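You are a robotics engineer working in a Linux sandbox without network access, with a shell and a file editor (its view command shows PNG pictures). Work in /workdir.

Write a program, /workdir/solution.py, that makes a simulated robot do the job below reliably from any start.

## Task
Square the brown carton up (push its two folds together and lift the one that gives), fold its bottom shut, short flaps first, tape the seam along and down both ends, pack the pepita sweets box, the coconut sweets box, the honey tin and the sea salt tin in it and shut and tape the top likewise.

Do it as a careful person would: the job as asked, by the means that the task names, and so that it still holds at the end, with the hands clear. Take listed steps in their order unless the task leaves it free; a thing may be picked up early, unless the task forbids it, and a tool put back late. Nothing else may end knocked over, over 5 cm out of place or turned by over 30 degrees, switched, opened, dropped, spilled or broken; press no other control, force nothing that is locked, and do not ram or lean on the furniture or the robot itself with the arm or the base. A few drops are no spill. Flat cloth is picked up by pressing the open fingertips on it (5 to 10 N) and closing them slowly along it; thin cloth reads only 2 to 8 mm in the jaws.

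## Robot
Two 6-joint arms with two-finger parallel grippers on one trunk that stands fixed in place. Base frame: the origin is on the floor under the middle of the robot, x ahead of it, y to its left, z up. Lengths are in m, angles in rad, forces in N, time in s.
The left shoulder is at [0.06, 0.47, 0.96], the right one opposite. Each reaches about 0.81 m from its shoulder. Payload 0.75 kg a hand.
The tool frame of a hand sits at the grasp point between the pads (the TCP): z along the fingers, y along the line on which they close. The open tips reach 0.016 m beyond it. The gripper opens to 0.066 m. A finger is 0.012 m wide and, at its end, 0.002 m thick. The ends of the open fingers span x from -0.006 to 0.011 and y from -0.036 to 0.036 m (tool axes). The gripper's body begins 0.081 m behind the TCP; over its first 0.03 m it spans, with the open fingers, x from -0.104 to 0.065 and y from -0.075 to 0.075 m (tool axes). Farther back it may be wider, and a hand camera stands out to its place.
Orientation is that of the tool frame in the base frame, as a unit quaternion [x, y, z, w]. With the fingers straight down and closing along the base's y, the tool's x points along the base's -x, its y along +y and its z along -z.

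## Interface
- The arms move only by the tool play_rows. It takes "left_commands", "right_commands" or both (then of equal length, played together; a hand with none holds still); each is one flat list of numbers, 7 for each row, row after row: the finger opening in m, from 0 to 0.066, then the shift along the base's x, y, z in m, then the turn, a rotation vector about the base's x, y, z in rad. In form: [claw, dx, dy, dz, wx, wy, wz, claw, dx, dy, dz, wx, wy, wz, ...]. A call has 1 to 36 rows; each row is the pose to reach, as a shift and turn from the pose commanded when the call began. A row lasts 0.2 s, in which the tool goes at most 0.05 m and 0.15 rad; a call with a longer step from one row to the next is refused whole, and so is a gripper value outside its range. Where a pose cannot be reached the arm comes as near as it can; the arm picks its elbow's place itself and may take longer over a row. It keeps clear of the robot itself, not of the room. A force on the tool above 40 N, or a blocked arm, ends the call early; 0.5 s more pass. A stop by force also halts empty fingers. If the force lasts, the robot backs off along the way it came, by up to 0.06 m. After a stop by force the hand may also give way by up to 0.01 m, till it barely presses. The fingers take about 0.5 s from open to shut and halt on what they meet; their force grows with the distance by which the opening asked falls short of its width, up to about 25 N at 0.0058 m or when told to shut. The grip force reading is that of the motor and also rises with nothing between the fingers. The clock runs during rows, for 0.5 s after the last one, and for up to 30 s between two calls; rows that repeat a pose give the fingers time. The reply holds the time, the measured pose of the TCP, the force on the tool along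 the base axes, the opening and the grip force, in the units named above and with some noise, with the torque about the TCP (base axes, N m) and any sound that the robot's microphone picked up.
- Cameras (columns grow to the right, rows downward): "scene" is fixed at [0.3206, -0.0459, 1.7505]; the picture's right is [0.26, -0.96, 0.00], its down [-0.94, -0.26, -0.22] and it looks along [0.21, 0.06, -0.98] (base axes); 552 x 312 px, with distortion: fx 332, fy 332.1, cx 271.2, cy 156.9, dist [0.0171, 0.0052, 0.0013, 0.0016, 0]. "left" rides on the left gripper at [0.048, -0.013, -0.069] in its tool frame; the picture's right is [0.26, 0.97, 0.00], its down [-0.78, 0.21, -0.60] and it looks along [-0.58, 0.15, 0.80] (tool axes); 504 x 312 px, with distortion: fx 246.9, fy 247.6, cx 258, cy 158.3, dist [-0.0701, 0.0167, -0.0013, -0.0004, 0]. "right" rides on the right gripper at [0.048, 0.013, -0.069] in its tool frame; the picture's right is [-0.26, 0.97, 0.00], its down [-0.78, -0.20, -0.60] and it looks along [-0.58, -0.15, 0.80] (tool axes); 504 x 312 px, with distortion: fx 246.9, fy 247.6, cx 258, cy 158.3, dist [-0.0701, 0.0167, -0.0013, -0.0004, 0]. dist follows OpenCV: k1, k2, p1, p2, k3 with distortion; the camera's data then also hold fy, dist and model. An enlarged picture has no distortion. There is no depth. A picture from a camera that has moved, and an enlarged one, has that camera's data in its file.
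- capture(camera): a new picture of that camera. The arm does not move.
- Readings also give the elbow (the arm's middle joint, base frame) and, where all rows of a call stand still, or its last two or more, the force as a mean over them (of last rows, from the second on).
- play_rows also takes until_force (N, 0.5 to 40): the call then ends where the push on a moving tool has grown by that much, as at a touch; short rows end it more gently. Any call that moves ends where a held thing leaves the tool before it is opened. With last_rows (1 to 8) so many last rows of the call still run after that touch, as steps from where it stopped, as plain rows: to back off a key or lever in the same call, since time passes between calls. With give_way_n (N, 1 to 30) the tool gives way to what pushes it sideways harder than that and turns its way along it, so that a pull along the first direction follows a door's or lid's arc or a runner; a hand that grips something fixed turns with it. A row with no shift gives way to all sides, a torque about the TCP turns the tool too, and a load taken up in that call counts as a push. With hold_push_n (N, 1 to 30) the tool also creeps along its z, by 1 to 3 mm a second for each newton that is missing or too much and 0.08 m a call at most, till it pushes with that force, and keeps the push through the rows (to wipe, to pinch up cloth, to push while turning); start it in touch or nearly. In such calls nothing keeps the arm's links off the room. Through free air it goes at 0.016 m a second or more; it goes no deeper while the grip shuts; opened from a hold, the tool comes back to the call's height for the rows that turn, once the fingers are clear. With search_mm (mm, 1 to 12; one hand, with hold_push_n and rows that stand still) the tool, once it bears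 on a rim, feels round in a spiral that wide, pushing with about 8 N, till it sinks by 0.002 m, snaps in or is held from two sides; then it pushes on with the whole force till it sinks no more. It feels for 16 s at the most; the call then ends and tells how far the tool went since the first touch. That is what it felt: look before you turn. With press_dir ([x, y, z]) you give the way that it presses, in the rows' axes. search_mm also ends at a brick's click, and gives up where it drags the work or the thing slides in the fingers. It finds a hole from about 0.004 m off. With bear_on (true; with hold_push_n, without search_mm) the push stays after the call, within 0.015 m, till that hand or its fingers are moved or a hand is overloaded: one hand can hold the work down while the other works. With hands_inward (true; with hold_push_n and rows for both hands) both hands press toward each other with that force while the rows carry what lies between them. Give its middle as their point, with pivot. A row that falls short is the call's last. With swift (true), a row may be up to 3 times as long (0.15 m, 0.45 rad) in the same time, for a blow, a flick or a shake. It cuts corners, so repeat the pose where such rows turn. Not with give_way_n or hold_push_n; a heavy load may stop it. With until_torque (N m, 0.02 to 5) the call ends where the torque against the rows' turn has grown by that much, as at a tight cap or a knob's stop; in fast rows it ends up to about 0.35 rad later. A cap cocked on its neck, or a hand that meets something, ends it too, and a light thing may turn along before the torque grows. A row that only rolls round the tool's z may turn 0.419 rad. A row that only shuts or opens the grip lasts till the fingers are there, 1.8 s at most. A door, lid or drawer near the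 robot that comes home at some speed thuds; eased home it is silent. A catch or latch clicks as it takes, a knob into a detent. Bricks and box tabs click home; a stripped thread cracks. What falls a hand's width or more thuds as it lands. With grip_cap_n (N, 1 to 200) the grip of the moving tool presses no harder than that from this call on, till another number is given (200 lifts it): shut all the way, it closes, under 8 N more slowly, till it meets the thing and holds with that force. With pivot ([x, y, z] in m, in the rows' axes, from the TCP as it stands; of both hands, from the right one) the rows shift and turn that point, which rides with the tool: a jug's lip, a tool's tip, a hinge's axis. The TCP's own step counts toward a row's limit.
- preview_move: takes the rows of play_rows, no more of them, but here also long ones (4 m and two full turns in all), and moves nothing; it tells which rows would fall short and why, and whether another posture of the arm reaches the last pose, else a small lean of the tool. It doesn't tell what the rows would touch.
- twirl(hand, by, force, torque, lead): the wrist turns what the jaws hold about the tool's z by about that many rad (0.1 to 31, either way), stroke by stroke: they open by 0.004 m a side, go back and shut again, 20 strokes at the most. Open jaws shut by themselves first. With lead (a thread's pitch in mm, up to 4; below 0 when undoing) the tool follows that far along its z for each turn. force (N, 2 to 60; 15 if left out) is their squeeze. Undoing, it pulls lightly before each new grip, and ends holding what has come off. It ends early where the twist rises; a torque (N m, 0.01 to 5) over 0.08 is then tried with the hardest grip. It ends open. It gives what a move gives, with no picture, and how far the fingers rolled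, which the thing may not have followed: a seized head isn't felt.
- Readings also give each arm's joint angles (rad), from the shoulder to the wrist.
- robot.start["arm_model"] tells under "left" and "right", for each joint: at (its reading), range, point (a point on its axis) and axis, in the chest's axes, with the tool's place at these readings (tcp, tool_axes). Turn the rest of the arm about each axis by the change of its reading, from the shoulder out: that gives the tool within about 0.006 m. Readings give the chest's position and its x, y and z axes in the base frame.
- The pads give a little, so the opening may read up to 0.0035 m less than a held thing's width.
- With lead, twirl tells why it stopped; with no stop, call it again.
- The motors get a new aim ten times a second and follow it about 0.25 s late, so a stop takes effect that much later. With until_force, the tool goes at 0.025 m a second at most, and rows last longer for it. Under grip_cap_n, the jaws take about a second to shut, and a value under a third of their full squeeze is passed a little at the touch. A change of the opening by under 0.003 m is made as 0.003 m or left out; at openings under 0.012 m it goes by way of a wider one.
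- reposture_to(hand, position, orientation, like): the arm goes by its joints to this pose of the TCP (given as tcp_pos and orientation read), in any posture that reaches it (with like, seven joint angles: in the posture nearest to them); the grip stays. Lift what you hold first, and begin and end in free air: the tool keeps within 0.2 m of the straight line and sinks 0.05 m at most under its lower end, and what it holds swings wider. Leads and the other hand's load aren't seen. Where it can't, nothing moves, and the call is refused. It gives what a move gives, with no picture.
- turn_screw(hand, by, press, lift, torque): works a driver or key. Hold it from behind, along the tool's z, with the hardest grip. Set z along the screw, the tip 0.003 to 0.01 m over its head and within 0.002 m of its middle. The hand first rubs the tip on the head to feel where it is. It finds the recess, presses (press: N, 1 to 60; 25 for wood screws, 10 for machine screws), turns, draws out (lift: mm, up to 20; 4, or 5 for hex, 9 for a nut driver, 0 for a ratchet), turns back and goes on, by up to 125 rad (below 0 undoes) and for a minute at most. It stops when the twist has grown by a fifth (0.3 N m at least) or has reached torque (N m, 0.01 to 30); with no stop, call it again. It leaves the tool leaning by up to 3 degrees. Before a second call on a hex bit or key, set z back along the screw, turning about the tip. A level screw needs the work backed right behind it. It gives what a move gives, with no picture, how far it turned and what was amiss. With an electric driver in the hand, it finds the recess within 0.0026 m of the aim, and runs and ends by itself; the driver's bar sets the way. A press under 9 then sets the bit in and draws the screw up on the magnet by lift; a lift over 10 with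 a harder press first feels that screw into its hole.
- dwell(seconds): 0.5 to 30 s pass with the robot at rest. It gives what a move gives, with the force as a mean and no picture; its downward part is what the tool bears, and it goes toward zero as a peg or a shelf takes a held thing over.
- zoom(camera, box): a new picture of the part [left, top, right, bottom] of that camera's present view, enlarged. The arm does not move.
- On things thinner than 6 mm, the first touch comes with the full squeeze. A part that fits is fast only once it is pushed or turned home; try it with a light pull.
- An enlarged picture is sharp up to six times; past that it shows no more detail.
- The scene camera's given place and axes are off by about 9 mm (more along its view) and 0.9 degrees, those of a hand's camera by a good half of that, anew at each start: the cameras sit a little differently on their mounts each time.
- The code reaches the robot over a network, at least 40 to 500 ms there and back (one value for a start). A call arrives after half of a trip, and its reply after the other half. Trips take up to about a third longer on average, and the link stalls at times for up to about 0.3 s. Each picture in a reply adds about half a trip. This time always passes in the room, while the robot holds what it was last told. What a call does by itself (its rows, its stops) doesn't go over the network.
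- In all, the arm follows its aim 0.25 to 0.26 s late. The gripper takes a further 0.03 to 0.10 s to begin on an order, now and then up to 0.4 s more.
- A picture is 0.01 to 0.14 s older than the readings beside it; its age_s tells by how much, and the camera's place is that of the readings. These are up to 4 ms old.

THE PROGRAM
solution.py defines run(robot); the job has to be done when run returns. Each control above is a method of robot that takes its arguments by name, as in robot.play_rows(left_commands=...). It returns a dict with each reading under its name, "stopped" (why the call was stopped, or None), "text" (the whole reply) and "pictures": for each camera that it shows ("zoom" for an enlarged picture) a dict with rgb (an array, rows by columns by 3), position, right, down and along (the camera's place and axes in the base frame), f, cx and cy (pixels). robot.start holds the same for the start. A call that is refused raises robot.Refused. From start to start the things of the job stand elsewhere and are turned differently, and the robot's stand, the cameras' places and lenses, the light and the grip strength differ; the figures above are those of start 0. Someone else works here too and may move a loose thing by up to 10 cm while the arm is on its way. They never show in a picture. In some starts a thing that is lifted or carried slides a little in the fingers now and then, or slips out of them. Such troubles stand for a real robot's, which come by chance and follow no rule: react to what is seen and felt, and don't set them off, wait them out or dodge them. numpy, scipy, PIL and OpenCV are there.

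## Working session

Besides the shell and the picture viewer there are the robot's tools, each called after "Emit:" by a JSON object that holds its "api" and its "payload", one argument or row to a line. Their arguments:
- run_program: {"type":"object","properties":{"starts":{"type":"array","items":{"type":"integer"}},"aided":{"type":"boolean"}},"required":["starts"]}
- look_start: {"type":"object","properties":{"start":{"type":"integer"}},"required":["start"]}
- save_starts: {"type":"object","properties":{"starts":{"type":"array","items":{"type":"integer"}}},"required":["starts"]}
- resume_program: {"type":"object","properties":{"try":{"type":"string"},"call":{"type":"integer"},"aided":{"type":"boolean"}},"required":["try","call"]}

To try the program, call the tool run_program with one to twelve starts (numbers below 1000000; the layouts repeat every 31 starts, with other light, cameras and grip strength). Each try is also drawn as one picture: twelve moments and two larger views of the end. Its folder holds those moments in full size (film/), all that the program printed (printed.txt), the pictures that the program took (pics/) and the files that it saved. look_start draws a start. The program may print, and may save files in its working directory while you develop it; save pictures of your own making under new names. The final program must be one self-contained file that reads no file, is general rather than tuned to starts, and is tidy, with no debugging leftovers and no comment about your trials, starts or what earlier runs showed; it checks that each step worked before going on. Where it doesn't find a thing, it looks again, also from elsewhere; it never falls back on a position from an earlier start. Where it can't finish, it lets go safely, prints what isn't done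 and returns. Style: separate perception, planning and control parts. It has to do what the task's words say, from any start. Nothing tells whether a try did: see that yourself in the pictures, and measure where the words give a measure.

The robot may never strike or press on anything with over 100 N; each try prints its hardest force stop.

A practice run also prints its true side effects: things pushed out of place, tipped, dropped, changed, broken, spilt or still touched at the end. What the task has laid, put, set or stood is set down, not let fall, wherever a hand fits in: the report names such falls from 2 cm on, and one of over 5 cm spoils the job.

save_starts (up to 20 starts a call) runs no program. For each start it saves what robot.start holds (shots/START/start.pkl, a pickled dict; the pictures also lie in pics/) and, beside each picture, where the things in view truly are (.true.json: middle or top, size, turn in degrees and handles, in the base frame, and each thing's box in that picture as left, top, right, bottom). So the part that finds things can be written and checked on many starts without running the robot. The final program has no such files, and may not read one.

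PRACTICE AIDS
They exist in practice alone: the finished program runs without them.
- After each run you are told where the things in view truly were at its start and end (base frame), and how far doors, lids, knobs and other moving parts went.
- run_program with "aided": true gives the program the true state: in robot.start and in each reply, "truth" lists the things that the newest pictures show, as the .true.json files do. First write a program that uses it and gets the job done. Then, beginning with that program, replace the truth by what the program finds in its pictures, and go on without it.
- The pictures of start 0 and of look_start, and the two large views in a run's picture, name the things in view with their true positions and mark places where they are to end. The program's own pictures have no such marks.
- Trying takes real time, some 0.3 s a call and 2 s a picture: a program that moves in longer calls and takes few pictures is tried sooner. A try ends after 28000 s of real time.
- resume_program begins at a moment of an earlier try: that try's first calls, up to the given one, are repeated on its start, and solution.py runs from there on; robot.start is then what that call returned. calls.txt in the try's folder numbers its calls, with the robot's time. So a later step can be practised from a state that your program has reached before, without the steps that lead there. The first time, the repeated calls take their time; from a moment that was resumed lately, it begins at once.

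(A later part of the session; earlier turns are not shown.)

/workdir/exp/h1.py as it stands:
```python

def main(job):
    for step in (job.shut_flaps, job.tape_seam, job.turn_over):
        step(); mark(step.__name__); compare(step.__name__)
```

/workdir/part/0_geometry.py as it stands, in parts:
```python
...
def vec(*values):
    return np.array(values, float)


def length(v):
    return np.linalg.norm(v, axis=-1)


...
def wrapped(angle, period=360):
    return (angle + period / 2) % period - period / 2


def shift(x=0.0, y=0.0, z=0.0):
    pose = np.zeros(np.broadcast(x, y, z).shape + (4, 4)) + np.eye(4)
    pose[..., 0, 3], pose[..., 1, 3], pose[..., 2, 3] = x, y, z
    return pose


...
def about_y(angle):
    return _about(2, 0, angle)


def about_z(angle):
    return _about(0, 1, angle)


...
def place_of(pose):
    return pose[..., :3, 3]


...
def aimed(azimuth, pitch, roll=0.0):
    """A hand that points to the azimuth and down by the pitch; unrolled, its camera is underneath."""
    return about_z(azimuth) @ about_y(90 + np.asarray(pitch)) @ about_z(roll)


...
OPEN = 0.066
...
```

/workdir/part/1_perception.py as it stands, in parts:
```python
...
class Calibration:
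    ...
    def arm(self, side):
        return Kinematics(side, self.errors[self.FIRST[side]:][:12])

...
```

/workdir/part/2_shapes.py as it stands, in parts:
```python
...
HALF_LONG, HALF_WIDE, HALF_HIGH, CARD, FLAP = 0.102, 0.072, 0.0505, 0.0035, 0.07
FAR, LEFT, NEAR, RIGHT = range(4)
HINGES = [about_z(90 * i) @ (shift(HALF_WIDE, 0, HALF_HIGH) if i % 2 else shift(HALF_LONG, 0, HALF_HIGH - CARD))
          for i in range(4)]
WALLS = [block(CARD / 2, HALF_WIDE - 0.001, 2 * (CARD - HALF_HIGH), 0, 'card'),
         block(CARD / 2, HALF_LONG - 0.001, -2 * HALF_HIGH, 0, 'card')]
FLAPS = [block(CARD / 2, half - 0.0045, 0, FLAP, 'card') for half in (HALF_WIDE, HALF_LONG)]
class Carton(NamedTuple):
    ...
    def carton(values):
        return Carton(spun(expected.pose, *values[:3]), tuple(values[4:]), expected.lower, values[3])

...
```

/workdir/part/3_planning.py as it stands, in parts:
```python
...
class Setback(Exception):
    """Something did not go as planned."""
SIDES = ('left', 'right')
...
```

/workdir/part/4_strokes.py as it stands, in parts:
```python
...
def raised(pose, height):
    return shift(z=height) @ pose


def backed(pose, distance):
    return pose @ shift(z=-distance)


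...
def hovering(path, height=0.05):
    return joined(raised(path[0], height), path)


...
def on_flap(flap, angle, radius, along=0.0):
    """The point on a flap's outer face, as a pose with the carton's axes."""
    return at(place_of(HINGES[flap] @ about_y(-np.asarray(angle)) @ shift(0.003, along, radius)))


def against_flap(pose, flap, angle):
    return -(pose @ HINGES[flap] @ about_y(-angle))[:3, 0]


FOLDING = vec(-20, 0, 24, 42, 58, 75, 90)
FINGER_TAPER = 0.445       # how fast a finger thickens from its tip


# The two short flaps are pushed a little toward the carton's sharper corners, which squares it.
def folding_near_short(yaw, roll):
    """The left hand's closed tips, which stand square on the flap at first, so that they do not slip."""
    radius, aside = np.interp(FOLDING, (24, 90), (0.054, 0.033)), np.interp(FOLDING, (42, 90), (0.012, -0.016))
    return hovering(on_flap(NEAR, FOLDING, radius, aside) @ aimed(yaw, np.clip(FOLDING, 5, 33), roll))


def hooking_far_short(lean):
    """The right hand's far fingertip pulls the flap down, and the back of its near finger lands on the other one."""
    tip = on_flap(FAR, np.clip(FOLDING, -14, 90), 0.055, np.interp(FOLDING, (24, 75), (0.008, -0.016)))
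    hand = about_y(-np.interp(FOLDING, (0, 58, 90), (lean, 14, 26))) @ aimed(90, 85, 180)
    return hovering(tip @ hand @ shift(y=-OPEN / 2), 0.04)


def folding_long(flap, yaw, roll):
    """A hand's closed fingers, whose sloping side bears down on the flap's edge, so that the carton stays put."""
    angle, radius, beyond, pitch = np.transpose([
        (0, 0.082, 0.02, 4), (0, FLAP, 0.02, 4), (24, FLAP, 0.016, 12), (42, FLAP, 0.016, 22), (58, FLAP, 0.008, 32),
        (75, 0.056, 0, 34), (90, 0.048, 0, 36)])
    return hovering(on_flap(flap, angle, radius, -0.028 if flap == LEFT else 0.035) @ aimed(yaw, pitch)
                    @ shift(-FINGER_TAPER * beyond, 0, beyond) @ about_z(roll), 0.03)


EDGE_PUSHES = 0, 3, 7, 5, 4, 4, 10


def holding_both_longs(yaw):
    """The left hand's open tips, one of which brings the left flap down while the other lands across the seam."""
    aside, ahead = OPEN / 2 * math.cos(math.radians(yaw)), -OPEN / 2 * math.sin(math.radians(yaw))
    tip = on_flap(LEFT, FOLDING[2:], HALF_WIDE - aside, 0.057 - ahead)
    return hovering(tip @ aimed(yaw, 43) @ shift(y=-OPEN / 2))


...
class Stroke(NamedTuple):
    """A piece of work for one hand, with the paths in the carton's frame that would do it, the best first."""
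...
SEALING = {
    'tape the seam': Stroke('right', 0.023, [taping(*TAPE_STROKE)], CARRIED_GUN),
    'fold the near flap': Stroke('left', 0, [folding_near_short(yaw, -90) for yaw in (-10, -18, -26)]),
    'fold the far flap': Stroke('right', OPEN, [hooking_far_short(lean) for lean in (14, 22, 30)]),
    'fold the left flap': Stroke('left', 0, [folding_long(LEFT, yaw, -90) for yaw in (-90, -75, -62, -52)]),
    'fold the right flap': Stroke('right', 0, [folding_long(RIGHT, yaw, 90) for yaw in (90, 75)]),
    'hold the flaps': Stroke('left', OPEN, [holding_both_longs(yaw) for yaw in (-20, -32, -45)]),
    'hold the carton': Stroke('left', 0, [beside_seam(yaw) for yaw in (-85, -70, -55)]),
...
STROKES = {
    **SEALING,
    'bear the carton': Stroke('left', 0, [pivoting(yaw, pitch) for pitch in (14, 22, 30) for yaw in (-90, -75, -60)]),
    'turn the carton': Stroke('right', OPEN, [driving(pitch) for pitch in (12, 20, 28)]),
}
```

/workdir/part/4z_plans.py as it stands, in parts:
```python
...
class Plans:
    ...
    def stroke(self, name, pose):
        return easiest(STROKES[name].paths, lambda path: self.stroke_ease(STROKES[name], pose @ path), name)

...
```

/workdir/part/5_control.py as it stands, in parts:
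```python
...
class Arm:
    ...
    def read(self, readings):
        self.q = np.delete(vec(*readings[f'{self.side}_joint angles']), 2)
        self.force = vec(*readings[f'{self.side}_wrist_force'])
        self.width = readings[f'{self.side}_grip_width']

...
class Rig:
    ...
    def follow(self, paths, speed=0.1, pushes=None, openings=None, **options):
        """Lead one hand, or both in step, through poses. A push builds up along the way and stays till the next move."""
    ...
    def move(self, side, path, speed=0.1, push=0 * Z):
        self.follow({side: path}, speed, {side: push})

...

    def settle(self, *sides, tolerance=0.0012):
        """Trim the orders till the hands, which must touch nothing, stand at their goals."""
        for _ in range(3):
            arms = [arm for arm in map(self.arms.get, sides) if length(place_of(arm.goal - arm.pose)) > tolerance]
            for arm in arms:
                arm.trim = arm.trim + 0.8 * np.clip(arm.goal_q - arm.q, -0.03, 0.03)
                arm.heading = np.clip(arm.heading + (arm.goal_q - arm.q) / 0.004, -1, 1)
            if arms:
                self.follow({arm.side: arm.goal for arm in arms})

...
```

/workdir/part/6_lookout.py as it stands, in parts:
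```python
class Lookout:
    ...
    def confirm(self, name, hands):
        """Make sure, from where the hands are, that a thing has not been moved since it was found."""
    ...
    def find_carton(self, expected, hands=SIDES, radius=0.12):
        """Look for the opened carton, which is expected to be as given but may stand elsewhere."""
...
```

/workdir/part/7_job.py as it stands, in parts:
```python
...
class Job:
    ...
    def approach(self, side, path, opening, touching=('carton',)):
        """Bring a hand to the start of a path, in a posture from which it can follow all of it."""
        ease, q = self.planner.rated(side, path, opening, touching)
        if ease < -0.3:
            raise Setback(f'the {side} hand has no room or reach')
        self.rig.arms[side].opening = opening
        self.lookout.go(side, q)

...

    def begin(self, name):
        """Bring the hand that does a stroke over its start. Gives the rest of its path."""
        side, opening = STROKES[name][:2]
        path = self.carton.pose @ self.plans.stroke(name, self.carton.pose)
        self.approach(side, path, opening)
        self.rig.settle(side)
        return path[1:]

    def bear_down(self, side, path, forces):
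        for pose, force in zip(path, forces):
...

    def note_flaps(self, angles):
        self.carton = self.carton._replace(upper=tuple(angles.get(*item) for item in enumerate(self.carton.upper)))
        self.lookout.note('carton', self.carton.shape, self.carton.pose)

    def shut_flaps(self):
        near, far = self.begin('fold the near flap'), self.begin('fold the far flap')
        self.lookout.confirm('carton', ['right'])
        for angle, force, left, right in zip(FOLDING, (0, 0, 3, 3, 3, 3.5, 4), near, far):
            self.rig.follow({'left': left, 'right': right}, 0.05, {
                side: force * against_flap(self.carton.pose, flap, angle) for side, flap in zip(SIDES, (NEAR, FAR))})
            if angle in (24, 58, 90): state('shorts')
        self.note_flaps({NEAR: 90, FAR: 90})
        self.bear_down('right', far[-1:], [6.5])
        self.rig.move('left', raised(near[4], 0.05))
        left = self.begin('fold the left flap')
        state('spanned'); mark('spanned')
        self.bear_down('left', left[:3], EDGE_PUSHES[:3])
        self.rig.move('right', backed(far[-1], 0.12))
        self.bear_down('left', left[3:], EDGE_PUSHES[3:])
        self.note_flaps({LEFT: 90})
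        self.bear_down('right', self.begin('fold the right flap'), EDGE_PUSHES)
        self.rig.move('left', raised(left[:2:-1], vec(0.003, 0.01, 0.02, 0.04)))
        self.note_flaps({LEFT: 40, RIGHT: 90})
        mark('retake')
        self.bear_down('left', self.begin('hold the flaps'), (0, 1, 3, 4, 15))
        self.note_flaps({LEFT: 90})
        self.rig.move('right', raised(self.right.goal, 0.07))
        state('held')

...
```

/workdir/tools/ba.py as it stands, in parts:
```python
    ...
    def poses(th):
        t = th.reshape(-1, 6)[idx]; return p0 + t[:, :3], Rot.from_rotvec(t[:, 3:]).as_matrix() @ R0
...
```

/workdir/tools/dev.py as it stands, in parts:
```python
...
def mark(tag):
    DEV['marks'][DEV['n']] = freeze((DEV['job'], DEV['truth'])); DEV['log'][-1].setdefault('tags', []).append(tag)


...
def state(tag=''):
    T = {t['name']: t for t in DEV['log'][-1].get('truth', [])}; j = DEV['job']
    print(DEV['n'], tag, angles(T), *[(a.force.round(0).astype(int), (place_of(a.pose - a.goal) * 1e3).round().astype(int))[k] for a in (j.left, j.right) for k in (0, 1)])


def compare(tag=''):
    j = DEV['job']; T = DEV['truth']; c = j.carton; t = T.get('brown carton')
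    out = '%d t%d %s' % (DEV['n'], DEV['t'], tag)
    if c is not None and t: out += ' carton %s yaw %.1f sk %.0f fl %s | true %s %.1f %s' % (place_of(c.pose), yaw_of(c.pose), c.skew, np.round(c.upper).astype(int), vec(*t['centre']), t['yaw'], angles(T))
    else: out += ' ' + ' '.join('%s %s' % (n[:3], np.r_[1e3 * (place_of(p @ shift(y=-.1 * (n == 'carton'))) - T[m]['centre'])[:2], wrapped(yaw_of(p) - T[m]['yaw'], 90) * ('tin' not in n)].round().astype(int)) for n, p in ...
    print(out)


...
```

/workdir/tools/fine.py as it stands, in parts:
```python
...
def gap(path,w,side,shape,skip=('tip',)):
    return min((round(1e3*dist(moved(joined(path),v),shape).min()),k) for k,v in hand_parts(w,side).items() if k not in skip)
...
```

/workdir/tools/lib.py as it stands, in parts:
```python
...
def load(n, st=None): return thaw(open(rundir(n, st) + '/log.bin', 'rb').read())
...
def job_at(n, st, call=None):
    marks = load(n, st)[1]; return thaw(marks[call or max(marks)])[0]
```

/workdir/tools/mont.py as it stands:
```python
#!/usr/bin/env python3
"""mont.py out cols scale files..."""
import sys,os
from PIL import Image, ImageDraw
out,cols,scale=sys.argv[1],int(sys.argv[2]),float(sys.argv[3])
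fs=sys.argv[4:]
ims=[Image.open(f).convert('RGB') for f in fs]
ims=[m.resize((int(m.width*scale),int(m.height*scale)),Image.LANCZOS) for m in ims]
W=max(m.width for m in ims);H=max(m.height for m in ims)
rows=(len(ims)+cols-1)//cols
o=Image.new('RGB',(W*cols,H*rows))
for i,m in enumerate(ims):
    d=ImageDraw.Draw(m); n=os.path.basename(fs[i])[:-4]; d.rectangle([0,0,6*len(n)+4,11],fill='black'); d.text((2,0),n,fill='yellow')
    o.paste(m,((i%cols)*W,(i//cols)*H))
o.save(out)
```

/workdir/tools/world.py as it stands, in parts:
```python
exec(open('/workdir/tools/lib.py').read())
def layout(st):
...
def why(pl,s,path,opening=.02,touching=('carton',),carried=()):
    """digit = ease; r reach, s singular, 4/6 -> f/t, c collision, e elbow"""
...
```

Emit:
{"api": "resume_program", "payload": {
  "try": "050_start2",
  "call": 161,
  "aided": true
}}

```text
start 2: the program ran to its end; ended at 322 s after 43 calls; force stops 1, the hardest at 42 N; side effects: pc carton back bottom is still touched; picture: runs/051_start2/film.png
truly, at the start (base frame, m): brown carton middle [0.492, -0.148, 0.732], turned -74.0 degrees; pepita sweets box middle [0.483, 0.167, 0.753], turned 88.0 degrees; brown carton inside top [0.449, -0.16, 0.803], turned -74.0 degrees; coconut sweets box middle [0.575, 0.276, 0.758], turned 96.0 degrees; honey tin middle [0.579, 0.171, 0.759], turned 92.0 degrees; sea salt tin middle [0.479, 0.272, 0.759], turned 92.0 degrees; brown carton left bottom flap middle [0.404, -0.142, 0.738], turned to 0.0 degrees (shut 90.0, open 0.0); parts board middle [0.529, 0.219, 0.734], turned 92.0 degrees; brown carton front bottom flap middle [0.409, -0.172, 0.732], turned to 0.0 degrees (shut 90.0, open 0.0); brown carton left wall middle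 [0.483, -0.119, 0.738], turned to 2.0 degrees (shut 90.0, open 0.0); brown carton back bottom flap middle [0.449, -0.306, 0.741], turned to 0.0 degrees (shut 90.0, open 0.0); brown carton left top flap middle [0.563, -0.096, 0.738], turned to 0.0 degrees (shut 90.0, open 0.0); brown carton back wall middle [0.531, -0.282, 0.741], turned to 178.0 degrees (shut 90.0, open 0.0); brown carton front top flap middle [0.575, -0.124, 0.732], turned to 0.0 degrees (shut 90.0, open 0.0); brown carton back top flap middle [0.614, -0.258, 0.741], turned to 0.0 degrees (shut 90.0, open 0.0)
truly, at the end (base frame, m): brown carton middle [0.481, -0.061, 0.852], turned 172.0 degrees; pepita sweets box middle [0.483, 0.167, 0.753], turned 88.0 degrees; brown carton inside top [0.472, -0.132, 0.896], turned 172.0 degrees; coconut sweets box middle [0.575, 0.276, 0.758], turned 96.0 degrees; honey tin middle [0.579, 0.171, 0.759], turned 92.0 degrees; sea salt tin middle [0.479, 0.272, 0.759], turned 92.0 degrees; brown carton left bottom flap middle [0.547, -0.142, 0.922], turned to 48.1 degrees (shut 90.0, open 0.0); brown carton front bottom flap middle [0.481, -0.063, 0.938], turned to 4.0 degrees (shut 90.0, open 0.0); brown carton back bottom flap middle [0.463, -0.201, 0.938], turned to 4.0 degrees (shut 90.0, open 0.0); brown carton left wall middle [0.573, -0.146, 0.851], turned to 89.8 degrees (shut 90.0, open 0.0); brown carton right bottom flap middle [0.398, -0.122, 0.921], turned to 50.5 degrees (shut 90.0, open 0.0); brown carton back wall middle [0.462, -0.203, 0.852], turned to 90.2 degrees (shut 90.0, open 0.0); brown carton right wall middle [0.371, -0.119, 0.852], turned to 89.8 degrees (shut 90.0, open 0.0); brown carton left top flap middle [0.573, -0.145, 0.769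], turned to 0.0 degrees (shut 90.0, open 0.0); brown carton front top flap middle [0.481, -0.062, 0.765], turned to 2.0 degrees (shut 90.0, open 0.0); brown carton back top flap middle [0.462, -0.203, 0.765], turned to 0.1 degrees (shut 90.0, open 0.0)
truly, parts that move: brown carton left bottom flap turns from 90 (shut) to 0 (open) degrees: 0 at the start, 0 to 80.4 on the way, 48.1 at the end; brown carton front bottom flap turns from 90 (shut) to 0 (open) degrees: 0 at the start, -1.5 to 15.3 on the way, 4 at the end; brown carton left wall turns from 90 (shut) to 0 (open) degrees: 2 at the start, 2 to 135 on the way, 89.8 at the end; brown carton back bottom flap turns from 90 (shut) to 0 (open) degrees: 0 at the start, -1.5 to 4.4 on the way, 4 at the end; brown carton left top flap turns from 90 (shut) to 0 (open) degrees: 0 at the start, 0 to 0 on the way, 0 at the end; brown carton back wall turns from 90 (shut) to 0 (open) degrees: 178 at the start, 45 to 178 on the way, 90.2 at the end; brown carton front top flap turns from 90 (shut) to 0 (open) degrees: 0 at the start, -5.6 to 3.3 on the way, 2 at the end; brown carton back top flap turns from 90 (shut) to 0 (open) degrees: 0 at the start, -1.4 to 3.5 on the way, 0.1 at the end
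174 shorts LBF=21 LW=87 RBF=16 [-5  0  0] [-9 -6 -2] [5 1 0] [ 3 -3 -3]
176 shorts KTF=-1 LBF=46 LW=93 RBF=56 [-1 -6  3] [-4 -5  6] [6 2 3] [3 0 5]
178 shorts KBF=-2 FBF=-2 LBF=76 LW=93 RBF=84 [ 0 -5  4] [-7 -6  3] [2 2 6] [ 5  1 10]
179 borne KBF=-2 FBF=-2 LBF=77 LW=93 RBF=86 [ 1 -4  3] [-7 -7  3] [4 2 7] [4 0 9]
184 spanned KBF=-2 FBF=-2 LBF=80 LW=92 RBF=86 [1 0 0] [-1  0  1] [2 1 8] [ 4 -2  7]
187 borne KBF=-2 KTF=2 FBF=15 LBF=80 LW=92 RBF=86 [-5  6  7] [0 2 4] [ 2 -2  6] [ 5 -3  7]
192 borne KBF=-2 FBF=5 FTF=1 LBF=55 LW=90 RBF=50 [ 2 -1 34] [13 -5 68] [ 0  0 -1] [ 1  0 -1]
203 borne KBF=4 KTF=-1 FBF=4 FTF=3 LBF=52 LW=90 RBF=50 [ 0  2 32] [15 -2 68] [-1  1 39] [ 9  9 47]
204 SETBACK stopped in row 1 (right hand): the force on the tool passed its limit at 42 N (the readings are from after the stop); the commanded pose is now the measured one shut_flaps:1700>move

calls 204 t 321.6
```

```bash
cd /workdir && cat > tools/trace.py <<'EOF'
#!/usr/bin/env python3
"""trace RUN[/START] LO HI : per call: carton shift since LO (mm, deg), flap angles, force + position error of the hands that moved"""
exec(open('/workdir/tools/lib.py').read())
log = load(*map(int, sys.argv[1].split('/')))[0]; lo, hi = map(int, sys.argv[2:4]); first = None; last = {}
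for e in log:
    if not lo <= e['n'] <= hi or 'view' in e: continue
    T = {t['name'].replace('brown carton ', ''): t for t in e.get('truth', [])}; c = T.get('brown carton'); out = '%d' % e['n']
    if c:
        p = vec(*c['centre']) + .072 * about_z(c['yaw'])[:3, 1]; now = np.r_[p * 1e3, c['yaw']]; first = now if first is None else first
        out += ' %s' % np.r_[(now - first)[:3], wrapped(now[3] - first[3])].round().astype(int)
    out += ' ' + ' '.join(''.join(w[0] for w in n.replace('back', 'K').split()).upper()[:2] + '%d' % round(t['now']) for n, t in sorted(T.items()) if 'now' in t and abs(t['now']) > 2.5 and ('flap' in n or n == 'left wall'))
    for s, (g, p, push, o) in e.get('arms', {}).items():
        if s in last and np.allclose(last[s][0], g) and np.allclose(last[s][1], push) and length(place_of(p - last[s][2])) < .002: continue
        last[s] = g, push, p; out += ' %s f%s e%s' % (s[0].upper(), np.round(e[s + '_wrist_force']).astype(int), (place_of(p - g) * 1e3).round().astype(int))
    print(' '.join((out + ' ' + str(e.get('heard', ''))).replace('[ ', '[').split()))
EOF
chmod +x tools/trace.py; tools/trace.py 51 171 190
```

```text
172 [0 0 0 0] LW80 L f[0 0 1] e[-1 0 2] R f[1 1 0] e[-1 2 5]
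173 [-5 -1 0 0] LB4 LW81 RB3 L f[-1 4 1] e[-2 -2 -1] R f[4 3 1] e[2 -2 -3]
174 [-10 -6 0 3] LB21 LW87 RB16 L f[-5 0 0] e[-9 -6 -2] R f[5 1 0] e[3 -3 -3]
175 [-19 -10 0 1] LB31 LW90 RB36 L f[-5 2 3] e[-8 -6 6] R f[8 3 3] e[4 -3 2]
176 [-25 -8 0 -3] LB46 LW93 RB56 L f[-1 -6 3] e[-4 -5 6] R f[6 2 3] e[3 0 5]
177 [-25 -9 0 -3] LB61 LW94 RB61 L f[0 -5 6] e[-7 -9 13] R f[6 5 5] e[1 6 10]
178 [-28 -8 0 -5] LB76 LW93 RB84 L f[0 -5 4] e[-7 -6 3] R f[2 2 6] e[5 1 10]
179 [-28 -8 0 -5] LB77 LW93 RB86 R f[4 2 7] e[4 0 9]
180 [-28 -9 0 -5] LB77 LW93 RB85 L f[-3 8 -3] e[-2 2 -8]
181 [-28 -9 0 -5] LB79 LW93 RB86 L f[0 0 1] e[2 2 2]
182 [-28 -9 0 -5] LB79 LW93 RB86 L f[0 1 0] e[1 1 1] R f[4 2 7] e[4 -1 7]
183 [-28 -9 0 -5] LB80 LW92 RB86 L f[0 -1 1] e[2 1 2]
184 [-28 -10 0 -5] LB80 LW92 RB86 L f[1 0 0] e[-1 0 1]
185 [-28 -10 0 -5] LB80 LW92 RB86 L f[0 -2 0] e[-1 0 2]
186 [-28 -10 0 -5] LB80 LW92 RB86 L f[0 0 2] e[-1 0 -2]
187 [-26 -12 0 -5] FB15 LB80 LW92 RB86 L f[-5 6 7] e[0 2 4] R f[2 -2 6] e[5 -3 7]
188 [-30 -19 0 -7] KT4 FB9 FT-3 LB69 LW90 RB73 R f[0 -1 -1] e[1 -1 -3]
189 [-25 -38 0 -7] FB7 FT-4 LB66 LW90 RB63 L f[-3 5 10] e[7 3 18]
190 [-25 -40 0 -7] FB7 FT-6 LB66 LW90 RB63 L f[-4 5 14] e[10 2 32]
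```

```bash
cd /workdir && python3 - <<'EOF'
s=open('part/4_strokes.py').read()
s=s.replace("FOLDING = vec(-20, 0, 24, 42, 58, 75, 90)","FOLDING = vec(-20, 0, 24, 42, 58, 75, 96)")
s=s.replace("on_flap(FAR, np.clip(FOLDING, -14, 90), 0.055, np.interp(FOLDING, (24, 75), (0.008, -0.016)))","on_flap(FAR, np.maximum(FOLDING, -14), 0.055, np.interp(FOLDING, (24, 50), (0.008, -0.018)))")
s=s.replace("(0, 58, 90), (lean, 14, 26)","(0, 58, 96), (lean, 14, 23)")
s=s.replace("np.interp(FOLDING, (42, 90), (0.012, -0.016))","np.interp(FOLDING, (58, 96), (0.012, -0.012))")
s=s.replace("(24, FLAP, 0.016, 12), (42,","(28, FLAP, 0.016, 12), (42,")
s=s.replace("tip = on_flap(LEFT, FOLDING[2:],","tip = on_flap(LEFT, np.minimum(FOLDING[2:], 90),")
s=s.replace("EDGE_PUSHES = 0, 3, 7, 5, 4, 4, 10","EDGE_PUSHES = 0, 4, 9, 7, 5, 5, 10")
open('part/4_strokes.py','w').write(s)
s=open('part/5_control.py').read()
s=s.replace('''tolerance=0.0012):
        """Trim the orders till the hands, which must touch nothing, stand at their goals."""
        for _ in range(3):
            arms = [arm for arm in map(self.arms.get, sides) if length(place_of(arm.goal - arm.pose)) > tolerance]''','''tolerance=0.0012):
        """Trim the orders till the hands stand at their goals or meet firm resistance."""
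        for _ in range(3):
            arms = [arm for arm in map(self.arms.get, sides)
                    if length(place_of(arm.goal - arm.pose)) > tolerance and length(arm.force) < 14]''')
s=s.replace("self.follow({arm.side: arm.goal for arm in arms})","self.follow({arm.side: arm.goal for arm in arms}, pushes={arm.side: arm.push for arm in arms})")
open('part/5_control.py','w').write(s)
s=open('part/7_job.py').read()
a=s.index("    def begin(self"); b=s.index("    def note_flaps")
s=s[:a]+'''    def begin(self, name, first=0):
        """Bring the hand that does a stroke over its start, or over a later pose. Gives its path from there."""
        side, opening = STROKES[name][:2]
        path = self.carton.pose @ self.plans.stroke(name, self.carton.pose)
        path = hovering(path[1 + first:], 0.04) if first else path
        self.approach(side, path, opening)
        self.rig.settle(side)
        return path[1:]

    def fold(self, poses, pushes, exactly=False):
        """Lead hands that push on flaps to their next poses."""
        self.rig.follow(poses, 0.05, pushes)
        if exactly:
            self.rig.settle(*poses, tolerance=0.0025)
        if any(self.rig.arms[side].pose[2, 3] > pose[2, 3] + 0.016 for side, pose in poses.items()):
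            raise Setback('a flap has jammed')

    def bear_down(self, side, path, forces, exactly=False):
        for pose, force in zip(path, forces):
            self.fold({side: pose}, {side: -force * Z}, exactly and force > 5)

'''+s[b:]
a=s.index("    def shut_flaps"); b=s.index("        self.note_flaps({LEFT: 90})")
s=s[:a]+'''    def fold_shorts(self, first):
        near, far = self.begin('fold the near flap', first), self.begin('fold the far flap', first)
        self.lookout.confirm('carton', ['right'])
        for angle, left, right in zip(FOLDING[first:], near, far):
            force = np.interp(angle - self.carton.upper[NEAR], (0, 24, 90), (0, 3, 4.5))
            self.fold({'left': left, 'right': right}, {side: force * against_flap(self.carton.pose, flap, angle)
                                                       for side, flap in zip(SIDES, (NEAR, FAR))}, first and angle > 50)
        self.note_flaps({NEAR: 95, FAR: 95})
        self.bear_down('right', far[-1:], [7])
        self.rig.move('left', raised(near[-3], 0.05))
        state('shorts')

    def shut_flaps(self):
        if min(self.carton.upper[NEAR], self.carton.upper[FAR]) < 30:
            self.fold_shorts(0)
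            self.rig.move('right', backed(self.right.goal, 0.12))
            self.note_flaps({NEAR: 50, FAR: 50})
            self.carton = self.lookout.find_carton(self.carton, radius=0.05)
            compare('creased'); mark('creased')
        self.fold_shorts(2)
        self.rig.settle('right', tolerance=0.002)
        left = self.begin('fold the left flap')
        self.bear_down('left', left[:3], EDGE_PUSHES[:3], True)
        state('locked')
        self.rig.move('right', backed(self.right.goal, 0.12))
        self.bear_down('left', left[3:], EDGE_PUSHES[3:])
'''+s[b:]
open('part/7_job.py','w').write(s)
EOF
tools/mk && tools/dry 2 | sed 's/onto.*; //' | cut -c1-200; tools/mk exp/h1.py 50/2:161 50/3:162
```

```text
-- 2 look_around make_room seat [-0.0, 0.0] square_up stand_up creased shut_flaps before tape tape_seam turn_over calls 297 t 566
```

Emit:
{"api": "resume_program", "payload": {
  "try": "050_start2",
  "call": 161,
  "aided": true
}}

```text
start 2: the program ran to its end; ended at 286 s after 17 calls; force stops 0; side effects: pc carton back bottom is still touched; pc carton front bottom is still touched; picture: runs/052_start2/film.png
truly, at the start (base frame, m): brown carton middle [0.492, -0.148, 0.732], turned -74.0 degrees; pepita sweets box middle [0.483, 0.167, 0.753], turned 88.0 degrees; brown carton inside top [0.449, -0.16, 0.803], turned -74.0 degrees; coconut sweets box middle [0.575, 0.276, 0.758], turned 96.0 degrees; honey tin middle [0.579, 0.171, 0.759], turned 92.0 degrees; sea salt tin middle [0.479, 0.272, 0.759], turned 92.0 degrees; brown carton left bottom flap middle [0.404, -0.142, 0.738], turned to 0.0 degrees (shut 90.0, open 0.0); parts board middle [0.529, 0.219, 0.734], turned 92.0 degrees; brown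 carton front bottom flap middle [0.409, -0.172, 0.732], turned to 0.0 degrees (shut 90.0, open 0.0); brown carton left wall middle [0.483, -0.119, 0.738], turned to 2.0 degrees (shut 90.0, open 0.0); brown carton back bottom flap middle [0.449, -0.306, 0.741], turned to 0.0 degrees (shut 90.0, open 0.0); brown carton left top flap middle [0.563, -0.096, 0.738], turned to 0.0 degrees (shut 90.0, open 0.0); brown carton back wall middle [0.531, -0.282, 0.741], turned to 178.0 degrees (shut 90.0, open 0.0); brown carton front top flap middle [0.575, -0.124, 0.732], turned to 0.0 degrees (shut 90.0, open 0.0); brown carton back top flap middle [0.614, -0.258, 0.741], turned to 0.0 degrees (shut 90.0, open 0.0)
truly, at the end (base frame, m): brown carton middle [0.442, -0.074, 0.851], turned -129.0 degrees; pepita sweets box middle [0.483, 0.167, 0.753], turned 88.0 degrees; brown carton inside top [0.494, -0.116, 0.903], turned -129.0 degrees; coconut sweets box middle [0.575, 0.276, 0.758], turned 96.0 degrees; honey tin middle [0.579, 0.171, 0.759], turned 92.0 degrees; sea salt tin middle [0.479, 0.272, 0.759], turned 92.0 degrees; brown carton left bottom flap middle [0.508, -0.062, 0.938], turned to 2.2 degrees (shut 90.0, open 0.0); brown carton front bottom flap middle [0.434, -0.068, 0.937], turned to -1.9 degrees (shut 90.0, open 0.0); brown carton left wall middle [0.516, -0.067, 0.856], turned to 45.2 degrees (shut 90.0, open 0.0); brown carton back bottom flap middle [0.453, -0.21, 0.947], turned to 0.6 degrees (shut 90.0, open 0.0); brown carton back wall middle [0.46, -0.215, 0.861], turned to 134.8 degrees (shut 90.0, open 0.0); brown carton front top flap middle [0.446, -0.077, 0.765], turned to -6.0 degrees (shut 90.0, open 0.0); brown carton right bottom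 flap middle [0.38, -0.217, 0.938], turned to 1.0 degrees (shut 90.0, open 0.0); brown carton right wall middle [0.386, -0.223, 0.856], turned to 45.2 degrees (shut 90.0, open 0.0); brown carton left top flap middle [0.522, -0.072, 0.774], turned to 0.0 degrees (shut 90.0, open 0.0); brown carton right top flap middle [0.392, -0.228, 0.774], turned to -0.0 degrees (shut 90.0, open 0.0)
truly, parts that move: brown carton left bottom flap turns from 90 (shut) to 0 (open) degrees: 0 at the start, 0 to 13.2 on the way, 2.2 at the end; brown carton front bottom flap turns from 90 (shut) to 0 (open) degrees: 0 at the start, -7 to 0.1 on the way, -1.9 at the end; brown carton left wall turns from 90 (shut) to 0 (open) degrees: 2 at the start, 2 to 80.5 on the way, 45.2 at the end; brown carton back bottom flap turns from 90 (shut) to 0 (open) degrees: 0 at the start, -4.2 to 0.6 on the way, 0.6 at the end; brown carton left top flap turns from 90 (shut) to 0 (open) degrees: 0 at the start, 0 to 0 on the way, 0 at the end; brown carton back wall turns from 90 (shut) to 0 (open) degrees: 178 at the start, 99.5 to 178 on the way, 134.8 at the end; brown carton front top flap turns from 90 (shut) to 0 (open) degrees: 0 at the start, -6 to 1.7 on the way, -6 at the end; brown carton back top flap turns from 90 (shut) to 0 (open) degrees: 0 at the start, 0 to 0.5 on the way, 0.5 at the end
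178 SETBACK a flap has jammed shut_flaps:1706>fold_shorts:1697>fold:1682

calls 178 t 286.1
```

```bash
cd /workdir; tools/trace.py 52 169 178; ls runs/052_start2/film runs/052_start2/pics | tr '\n' ' '; python3 tools/mont.py /tmp/a.png 2 1.0 $(ls runs/052_start2/film/*.png | sed -n '8,11p')
```

```text
169 [0 0 0 0] LW80 L f[0 2 1] e[-1 -1 0] R f[2 2 0] e[-3 3 -4]
172 [0 0 0 0] LW80 L f[0 1 0] e[-1 0 1] R f[1 1 0] e[-2 2 3]
173 [-5 -1 0 0] LB4 LW80 RB3 L f[-1 4 1] e[-2 -2 0] R f[5 4 0] e[3 -2 -2]
174 [18 -33 0 25] FB-6 LB13 LW62 RB10 L f[-4 0 0] e[-2 -2 -4] R f[3 0 0] e[2 -2 0]
175 [27 -36 0 26] KB-4 FB-7 LB12 LW44 RB8 L f[-5 2 1] e[-9 -6 1] R f[6 4 2] e[1 0 0]
176 [39 -22 0 36] FB-4 LB7 LW36 L f[-3 0 1] e[-3 -2 -1] R f[5 2 1] e[2 -3 -2]
177 [ 4 -21 1 52] LW45 L f[-2 -3 1] e[4 4 -8] R f[4 2 8] e[1 2 7]
178 [ 3 -19 0 52] FT-6 LW45 L f[2 -5 -1] e[-5 -1 -11] R f[-2 -1 27] e[2 13 42]
runs/052_start2/film: 00_262s.png 01_262s.png 02_262s.png 03_276s.png 04_276s.png 05_276s.png 06_276s.png 07_276s.png 08_276s.png 09_286s.png 10_286s.png 11_286s.png  runs/052_start2/pics: 192_zoom.json 192_zoom.png 202_right.json 202_right.png 203_zoom.json 203_zoom.png 
```

View /tmp/a.png

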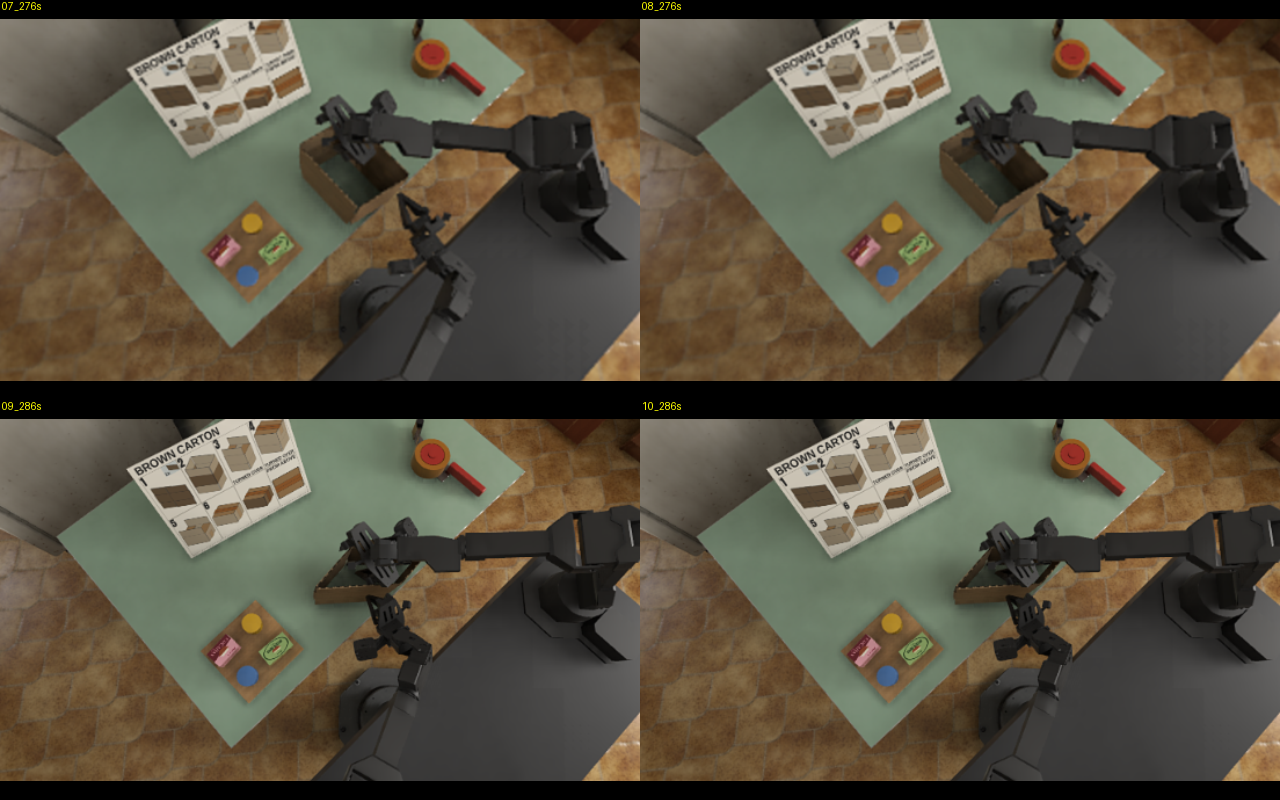

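```bash
cd /workdir
python3 - <<'EOF'
s=open('part/4_strokes.py').read()
a=s.index("FOLDING = vec("); b=s.index("def holding_both_longs")
s=s[:a]+'''FINGER_TAPER = 0.445       # how fast a finger thickens from its tip

# A push on an upright flap's face would shove the light carton away, so the closed fingers' sloping side bears down
# on its edge. Each row: the flap's angle, where on it they bear, how far their tips jut beyond that, and their pitch.
FROM_OUTSIDE = ((0, 0.082, 0.02, 4), (0, FLAP, 0.02, 4), (28, FLAP, 0.016, 12), (42, FLAP, 0.016, 22),
                (58, FLAP, 0.008, 32), (75, 0.056, 0, 34), (90, 0.048, 0, 36))
FROM_INSIDE = ((0, 0.082, 0.02, 44), (0, FLAP, 0.02, 44), (28, FLAP, 0.018, 38), (42, FLAP, 0.018, 38),
               (58, FLAP, 0.018, 44), (75, 0.054, 0, 54), (90, 0.052, 0, 64))
EDGE_PUSHES = 0, 4, 9, 7, 5, 5, 10


def folding(flap, rows, along, yaw, roll):
    angle, radius, beyond, pitch = np.transpose(rows)
    return hovering(on_flap(flap, angle, radius, along) @ aimed(yaw, pitch) @ shift(-FINGER_TAPER * beyond, 0, beyond)
                    @ about_z(roll), 0.03)


PRESSING = vec(24, 42, 58, 75, 96)       # the angles through which a flap that has sprung back is pressed down again


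def pressing_near_short(yaw):
    radius, aside = np.interp(PRESSING, (24, 90), (0.054, 0.033)), np.interp(PRESSING, (58, 96), (0.012, -0.012))
    return hovering(on_flap(NEAR, PRESSING, radius, aside) @ aimed(yaw, 33, -90), 0.04)


def spanning_shorts(lean):
    """The right hand's far fingertip presses the far flap, and the back of its near finger lands on the near one."""
    hand = about_y(-np.interp(PRESSING, (24, 58, 96), (lean, 14, 23))) @ aimed(90, 85, 180)
    return hovering(on_flap(FAR, PRESSING, 0.055, -0.018) @ hand @ shift(y=-OPEN / 2), 0.04)


'''+s[b:]
s=s.replace("np.minimum(FOLDING[2:], 90)","np.minimum(PRESSING, 90)")
a=s.index("    'fold the near flap'"); b=s.index("    'hold the flaps'")
s=s[:a]+'''    'fold the far flap': Stroke('right', 0, [folding(FAR, FROM_INSIDE, 0, yaw, 90) for yaw in (5, 15, 25)]),
    'fold the near flap': Stroke('left', 0, [folding(NEAR, FROM_OUTSIDE, 0.008, yaw, -90) for yaw in (-10, -18, -26)]),
    'press the near flap': Stroke('left', 0, [pressing_near_short(yaw) for yaw in (-10, -18, -26)]),
    'hold the short flaps': Stroke('right', OPEN, [spanning_shorts(lean) for lean in (14, 24)]),
    'fold the left flap': Stroke('left', 0, [folding(LEFT, FROM_OUTSIDE, -0.028, yaw, -90) for yaw in (-90, -75, -62, -52)]),
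    'fold the right flap': Stroke('right', 0, [folding(RIGHT, FROM_OUTSIDE, 0.035, yaw, 90) for yaw in (90, 75)]),
'''+s[b:]
open('part/4_strokes.py','w').write(s)
s=open('part/7_job.py').read()
a=s.index("    def begin(self"); b=s.index("    def fold(self")
s=s[:a]+'''    def begin(self, name):
        """Bring the hand that does a stroke over its start. Gives the rest of its path."""
        side, opening = STROKES[name][:2]
        path = self.carton.pose @ self.plans.stroke(name, self.carton.pose)
        self.approach(side, path, opening)
        self.rig.settle(side)
        return path[1:]

'''+s[b:]
a=s.index("    def fold_shorts"); b=s.index("        self.rig.settle('right', tolerance=0.002)")
s=s[:a]+'''    def fold_short(self, flap, name):
        side, path = STROKES[name].side, self.begin(name)
        self.lookout.confirm('carton', [])
        self.bear_down(side, path, EDGE_PUSHES[:-1] + (6,))
        self.rig.move(side, raised(path[:2:-1], vec(0.003, 0.01, 0.02, 0.05)))
        self.note_flaps({flap: 48})
        self.carton = self.lookout.find_carton(self.carton, radius=0.05)
        compare('creased'); mark('creased')
        if self.carton.upper[flap] < 30:
            raise Setback(f'could not {name}')

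    def shut_flaps(self):
        for flap, name in ((FAR, 'fold the far flap'), (NEAR, 'fold the near flap')):
            if self.carton.upper[flap] < 30:
                self.fold_short(flap, name)
        near, far = self.begin('press the near flap'), self.begin('hold the short flaps')
        self.lookout.confirm('carton', ['right'])
        for angle, force, left, right in zip(PRESSING, (0, 0, 2, 4, 4.5), near, far):
            self.fold({'left': left, 'right': right}, {side: force * against_flap(self.carton.pose, flap, angle)
                                                       for side, flap in zip(SIDES, (NEAR, FAR))}, angle > 60)
        self.note_flaps({NEAR: 95, FAR: 95})
        self.bear_down('right', far[-1:], [7])
        self.rig.move('left', raised(near[-3], 0.05))
'''+s[b:]
open('part/7_job.py','w').write(s)
EOF
cat > /tmp/a.py <<'EOF'
exec(open('/workdir/tools/fine.py').read())
def flap(i,a): return [(FLAPS[i%2],HINGES[i]@about_y(-a))]
walls=[(WALLS[i%2],HINGES[i]) for i in range(4)]; longs=flap(LEFT,0)+flap(RIGHT,0)
for p in STROKES['fold the far flap'].paths: print('far',[gap(h,0,'right',longs+flap(NEAR,0)) for h in p[3:]])
for p in STROKES['fold the near flap'].paths: print('near',gap(p,0,'left',longs+walls+flap(FAR,50),()))
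for st,call in ((3,162),(2,161),(18,161)):
    j=job_at(50,st,call); P=j.plans
    print(st,{n[-10:]:''.join(why(j.planner,k.side,j.carton.pose@p,k.opening) for p in k.paths) for n,k in SEALING.items()})
EOF
python3 /tmp/a.py; tools/mk && tools/dry 2 | sed 's/onto.*; //' | cut -c1-200; tools/mk exp/h1.py 50/2:161 50/3:162
```

```text
far [(20, 'rail'), (20, 'rail'), (18, 'stick'), (15, 'stick'), (12, 'stick')]
far [(1, 'rail'), (1, 'rail'), (2, 'rail'), (-2, 'rail'), (1, 'rail')]
far [(-2, 'rail'), (-2, 'rail'), (-2, 'rail'), (-2, 'rail'), (-2, 'rail')]
near (11, 'finger')
near (11, 'finger')
near (7, 'rail')
3 {'e the seam': '9', 'e far flap': '996', ' near flap': '999', 'hort flaps': '99', ' left flap': '798s', 'right flap': '99', ' the flaps': '999', 'the carton': '99s'}
2 {'e the seam': '4', 'e far flap': '999', ' near flap': '999', 'hort flaps': '99', ' left flap': '690s', 'right flap': '99', ' the flaps': '999', 'the carton': '99s'}
18 {'e the seam': '9', 'e far flap': '979', ' near flap': '.99', 'hort flaps': '99', ' left flap': '..5s', 'right flap': '99', ' the flaps': '799', 'the carton': '793'}
-- 2 look_around make_room seat [-0.0, 0.0] square_up stand_up creased creased shut_flaps before tape tape_seam turn_over calls 314 t 590
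```

```bash
cd /workdir && sed -i "s/folding(FAR, FROM_INSIDE, 0, yaw, 90) for yaw in (5, 15, 25)/folding(FAR, FROM_INSIDE, (yaw - 5) \/ 700, yaw, 90) for yaw in (5, 15)/" part/4_strokes.py && python3 /tmp/a.py | head -2 && tools/mk exp/h1.py 50/2:161 50/3:162
```

```text
far [(20, 'rail'), (20, 'rail'), (18, 'stick'), (15, 'stick'), (12, 'stick')]
far [(15, 'rail'), (15, 'rail'), (13, 'stick'), (10, 'stick'), (4, 'stick')]
```

Emit:
{"api": "resume_program", "payload": {
  "try": "050_start2",
  "call": 161,
  "aided": true
}}

```text
start 2: the program ran to its end; ended at 363 s after 82 calls; force stops 0; side effects: pc carton front bottom is still touched; picture: runs/053_start2/film.png
truly, at the start (base frame, m): brown carton middle [0.492, -0.148, 0.732], turned -74.0 degrees; pepita sweets box middle [0.483, 0.167, 0.753], turned 88.0 degrees; brown carton inside top [0.449, -0.16, 0.803], turned -74.0 degrees; coconut sweets box middle [0.575, 0.276, 0.758], turned 96.0 degrees; honey tin middle [0.579, 0.171, 0.759], turned 92.0 degrees; sea salt tin middle [0.479, 0.272, 0.759], turned 92.0 degrees; brown carton left bottom flap middle [0.404, -0.142, 0.738], turned to 0.0 degrees (shut 90.0, open 0.0); parts board middle [0.529, 0.219, 0.734], turned 92.0 degrees; brown carton front bottom flap middle [0.409, -0.172, 0.732], turned to 0.0 degrees (shut 90.0, open 0.0); brown carton left wall middle [0.483, -0.119, 0.738], turned to 2.0 degrees (shut 90.0, open 0.0); brown carton back bottom flap middle [0.449, -0.306, 0.741], turned to 0.0 degrees (shut 90.0, open 0.0); brown carton left top flap middle [0.563, -0.096, 0.738], turned to 0.0 degrees (shut 90.0, open 0.0); brown carton back wall middle [0.531, -0.282, 0.741], turned to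 178.0 degrees (shut 90.0, open 0.0); brown carton front top flap middle [0.575, -0.124, 0.732], turned to 0.0 degrees (shut 90.0, open 0.0); brown carton back top flap middle [0.614, -0.258, 0.741], turned to 0.0 degrees (shut 90.0, open 0.0)
truly, at the end (base frame, m): brown carton middle [0.447, -0.04, 0.851], turned 176.0 degrees; pepita sweets box middle [0.483, 0.167, 0.753], turned 88.0 degrees; brown carton inside top [0.442, -0.112, 0.896], turned 176.0 degrees; coconut sweets box middle [0.575, 0.276, 0.758], turned 96.0 degrees; honey tin middle [0.579, 0.171, 0.759], turned 92.0 degrees; sea salt tin middle [0.479, 0.272, 0.759], turned 92.0 degrees; brown carton front bottom flap middle [0.446, -0.057, 0.934], turned to 27.2 degrees (shut 90.0, open 0.0); brown carton left bottom flap middle [0.505, -0.115, 0.899], turned to 88.1 degrees (shut 90.0, open 0.0); brown carton back bottom flap middle [0.43, -0.184, 0.937], turned to -0.7 degrees (shut 90.0, open 0.0); brown carton right bottom flap middle [0.371, -0.109, 0.905], turned to 77.9 degrees (shut 90.0, open 0.0); brown carton left wall middle [0.54, -0.119, 0.851], turned to 87.1 degrees (shut 90.0, open 0.0); brown carton back wall middle [0.43, -0.183, 0.851], turned to 92.9 degrees (shut 90.0, open 0.0); brown carton right wall middle [0.337, -0.105, 0.851], turned to 87.1 degrees (shut 90.0, open 0.0); brown carton front top flap middle [0.447, -0.037, 0.765], turned to -4.5 degrees (shut 90.0, open 0.0); brown carton left top flap middle [0.54, -0.118, 0.769], turned to 0.0 degrees (shut 90.0, open 0.0); brown carton back top flap middle [0.431, -0.177, 0.765], turned to 9.8 degrees (shut 90.0, open 0.0)
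truly, parts that move: brown carton left bottom flap turns from 90 (shut) to 0 (open) degrees: 0 at the start, -0.3 to 91.4 on the way, 88.1 at the end; brown carton front bottom flap turns from 90 (shut) to 0 (open) degrees: 0 at the start, -1.6 to 27.2 on the way, 27.2 at the end; brown carton left wall turns from 90 (shut) to 0 (open) degrees: 2 at the start, 2 to 87.7 on the way, 87.1 at the end; brown carton back bottom flap turns from 90 (shut) to 0 (open) degrees: 0 at the start, -0.7 to 0.1 on the way, -0.7 at the end; brown carton left top flap turns from 90 (shut) to 0 (open) degrees: 0 at the start, 0 to 0 on the way, 0 at the end; brown carton back wall turns from 90 (shut) to 0 (open) degrees: 178 at the start, 92.3 to 178 on the way, 92.9 at the end; brown carton front top flap turns from 90 (shut) to 0 (open) degrees: 0 at the start, -4.5 to 3.3 on the way, -4.5 at the end; brown carton back top flap turns from 90 (shut) to 0 (open) degrees: 0 at the start, -0.2 to 9.8 on the way, 9.8 at the end
185 t290 creased carton [ 0.474 -0.095  0.85 ] yaw -0.7 sk 3 fl [45 -1  3  1] | true [ 0.478 -0.03   0.851] 178.0 KTF=1 FBF=-2 LBF=45 LW=88 RBF=1
209 t319 creased carton [ 0.446 -0.09   0.85 ] yaw -0.2 sk 3 fl [45 -1 47  1] | true [ 0.45  -0.024  0.851] 179.0 FTF=1 LBF=45 LW=87 RBF=46
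240 locked FBF=24 FTF=1 LBF=91 LW=88 RBF=96 [ 3 -2 14] [ 1 -1  4] [ 3  0 18] [ 3 -1  5]
243 SETBACK a flap has jammed shut_flaps:1722>bear_down:1688>fold:1684

calls 243 t 362.7
```

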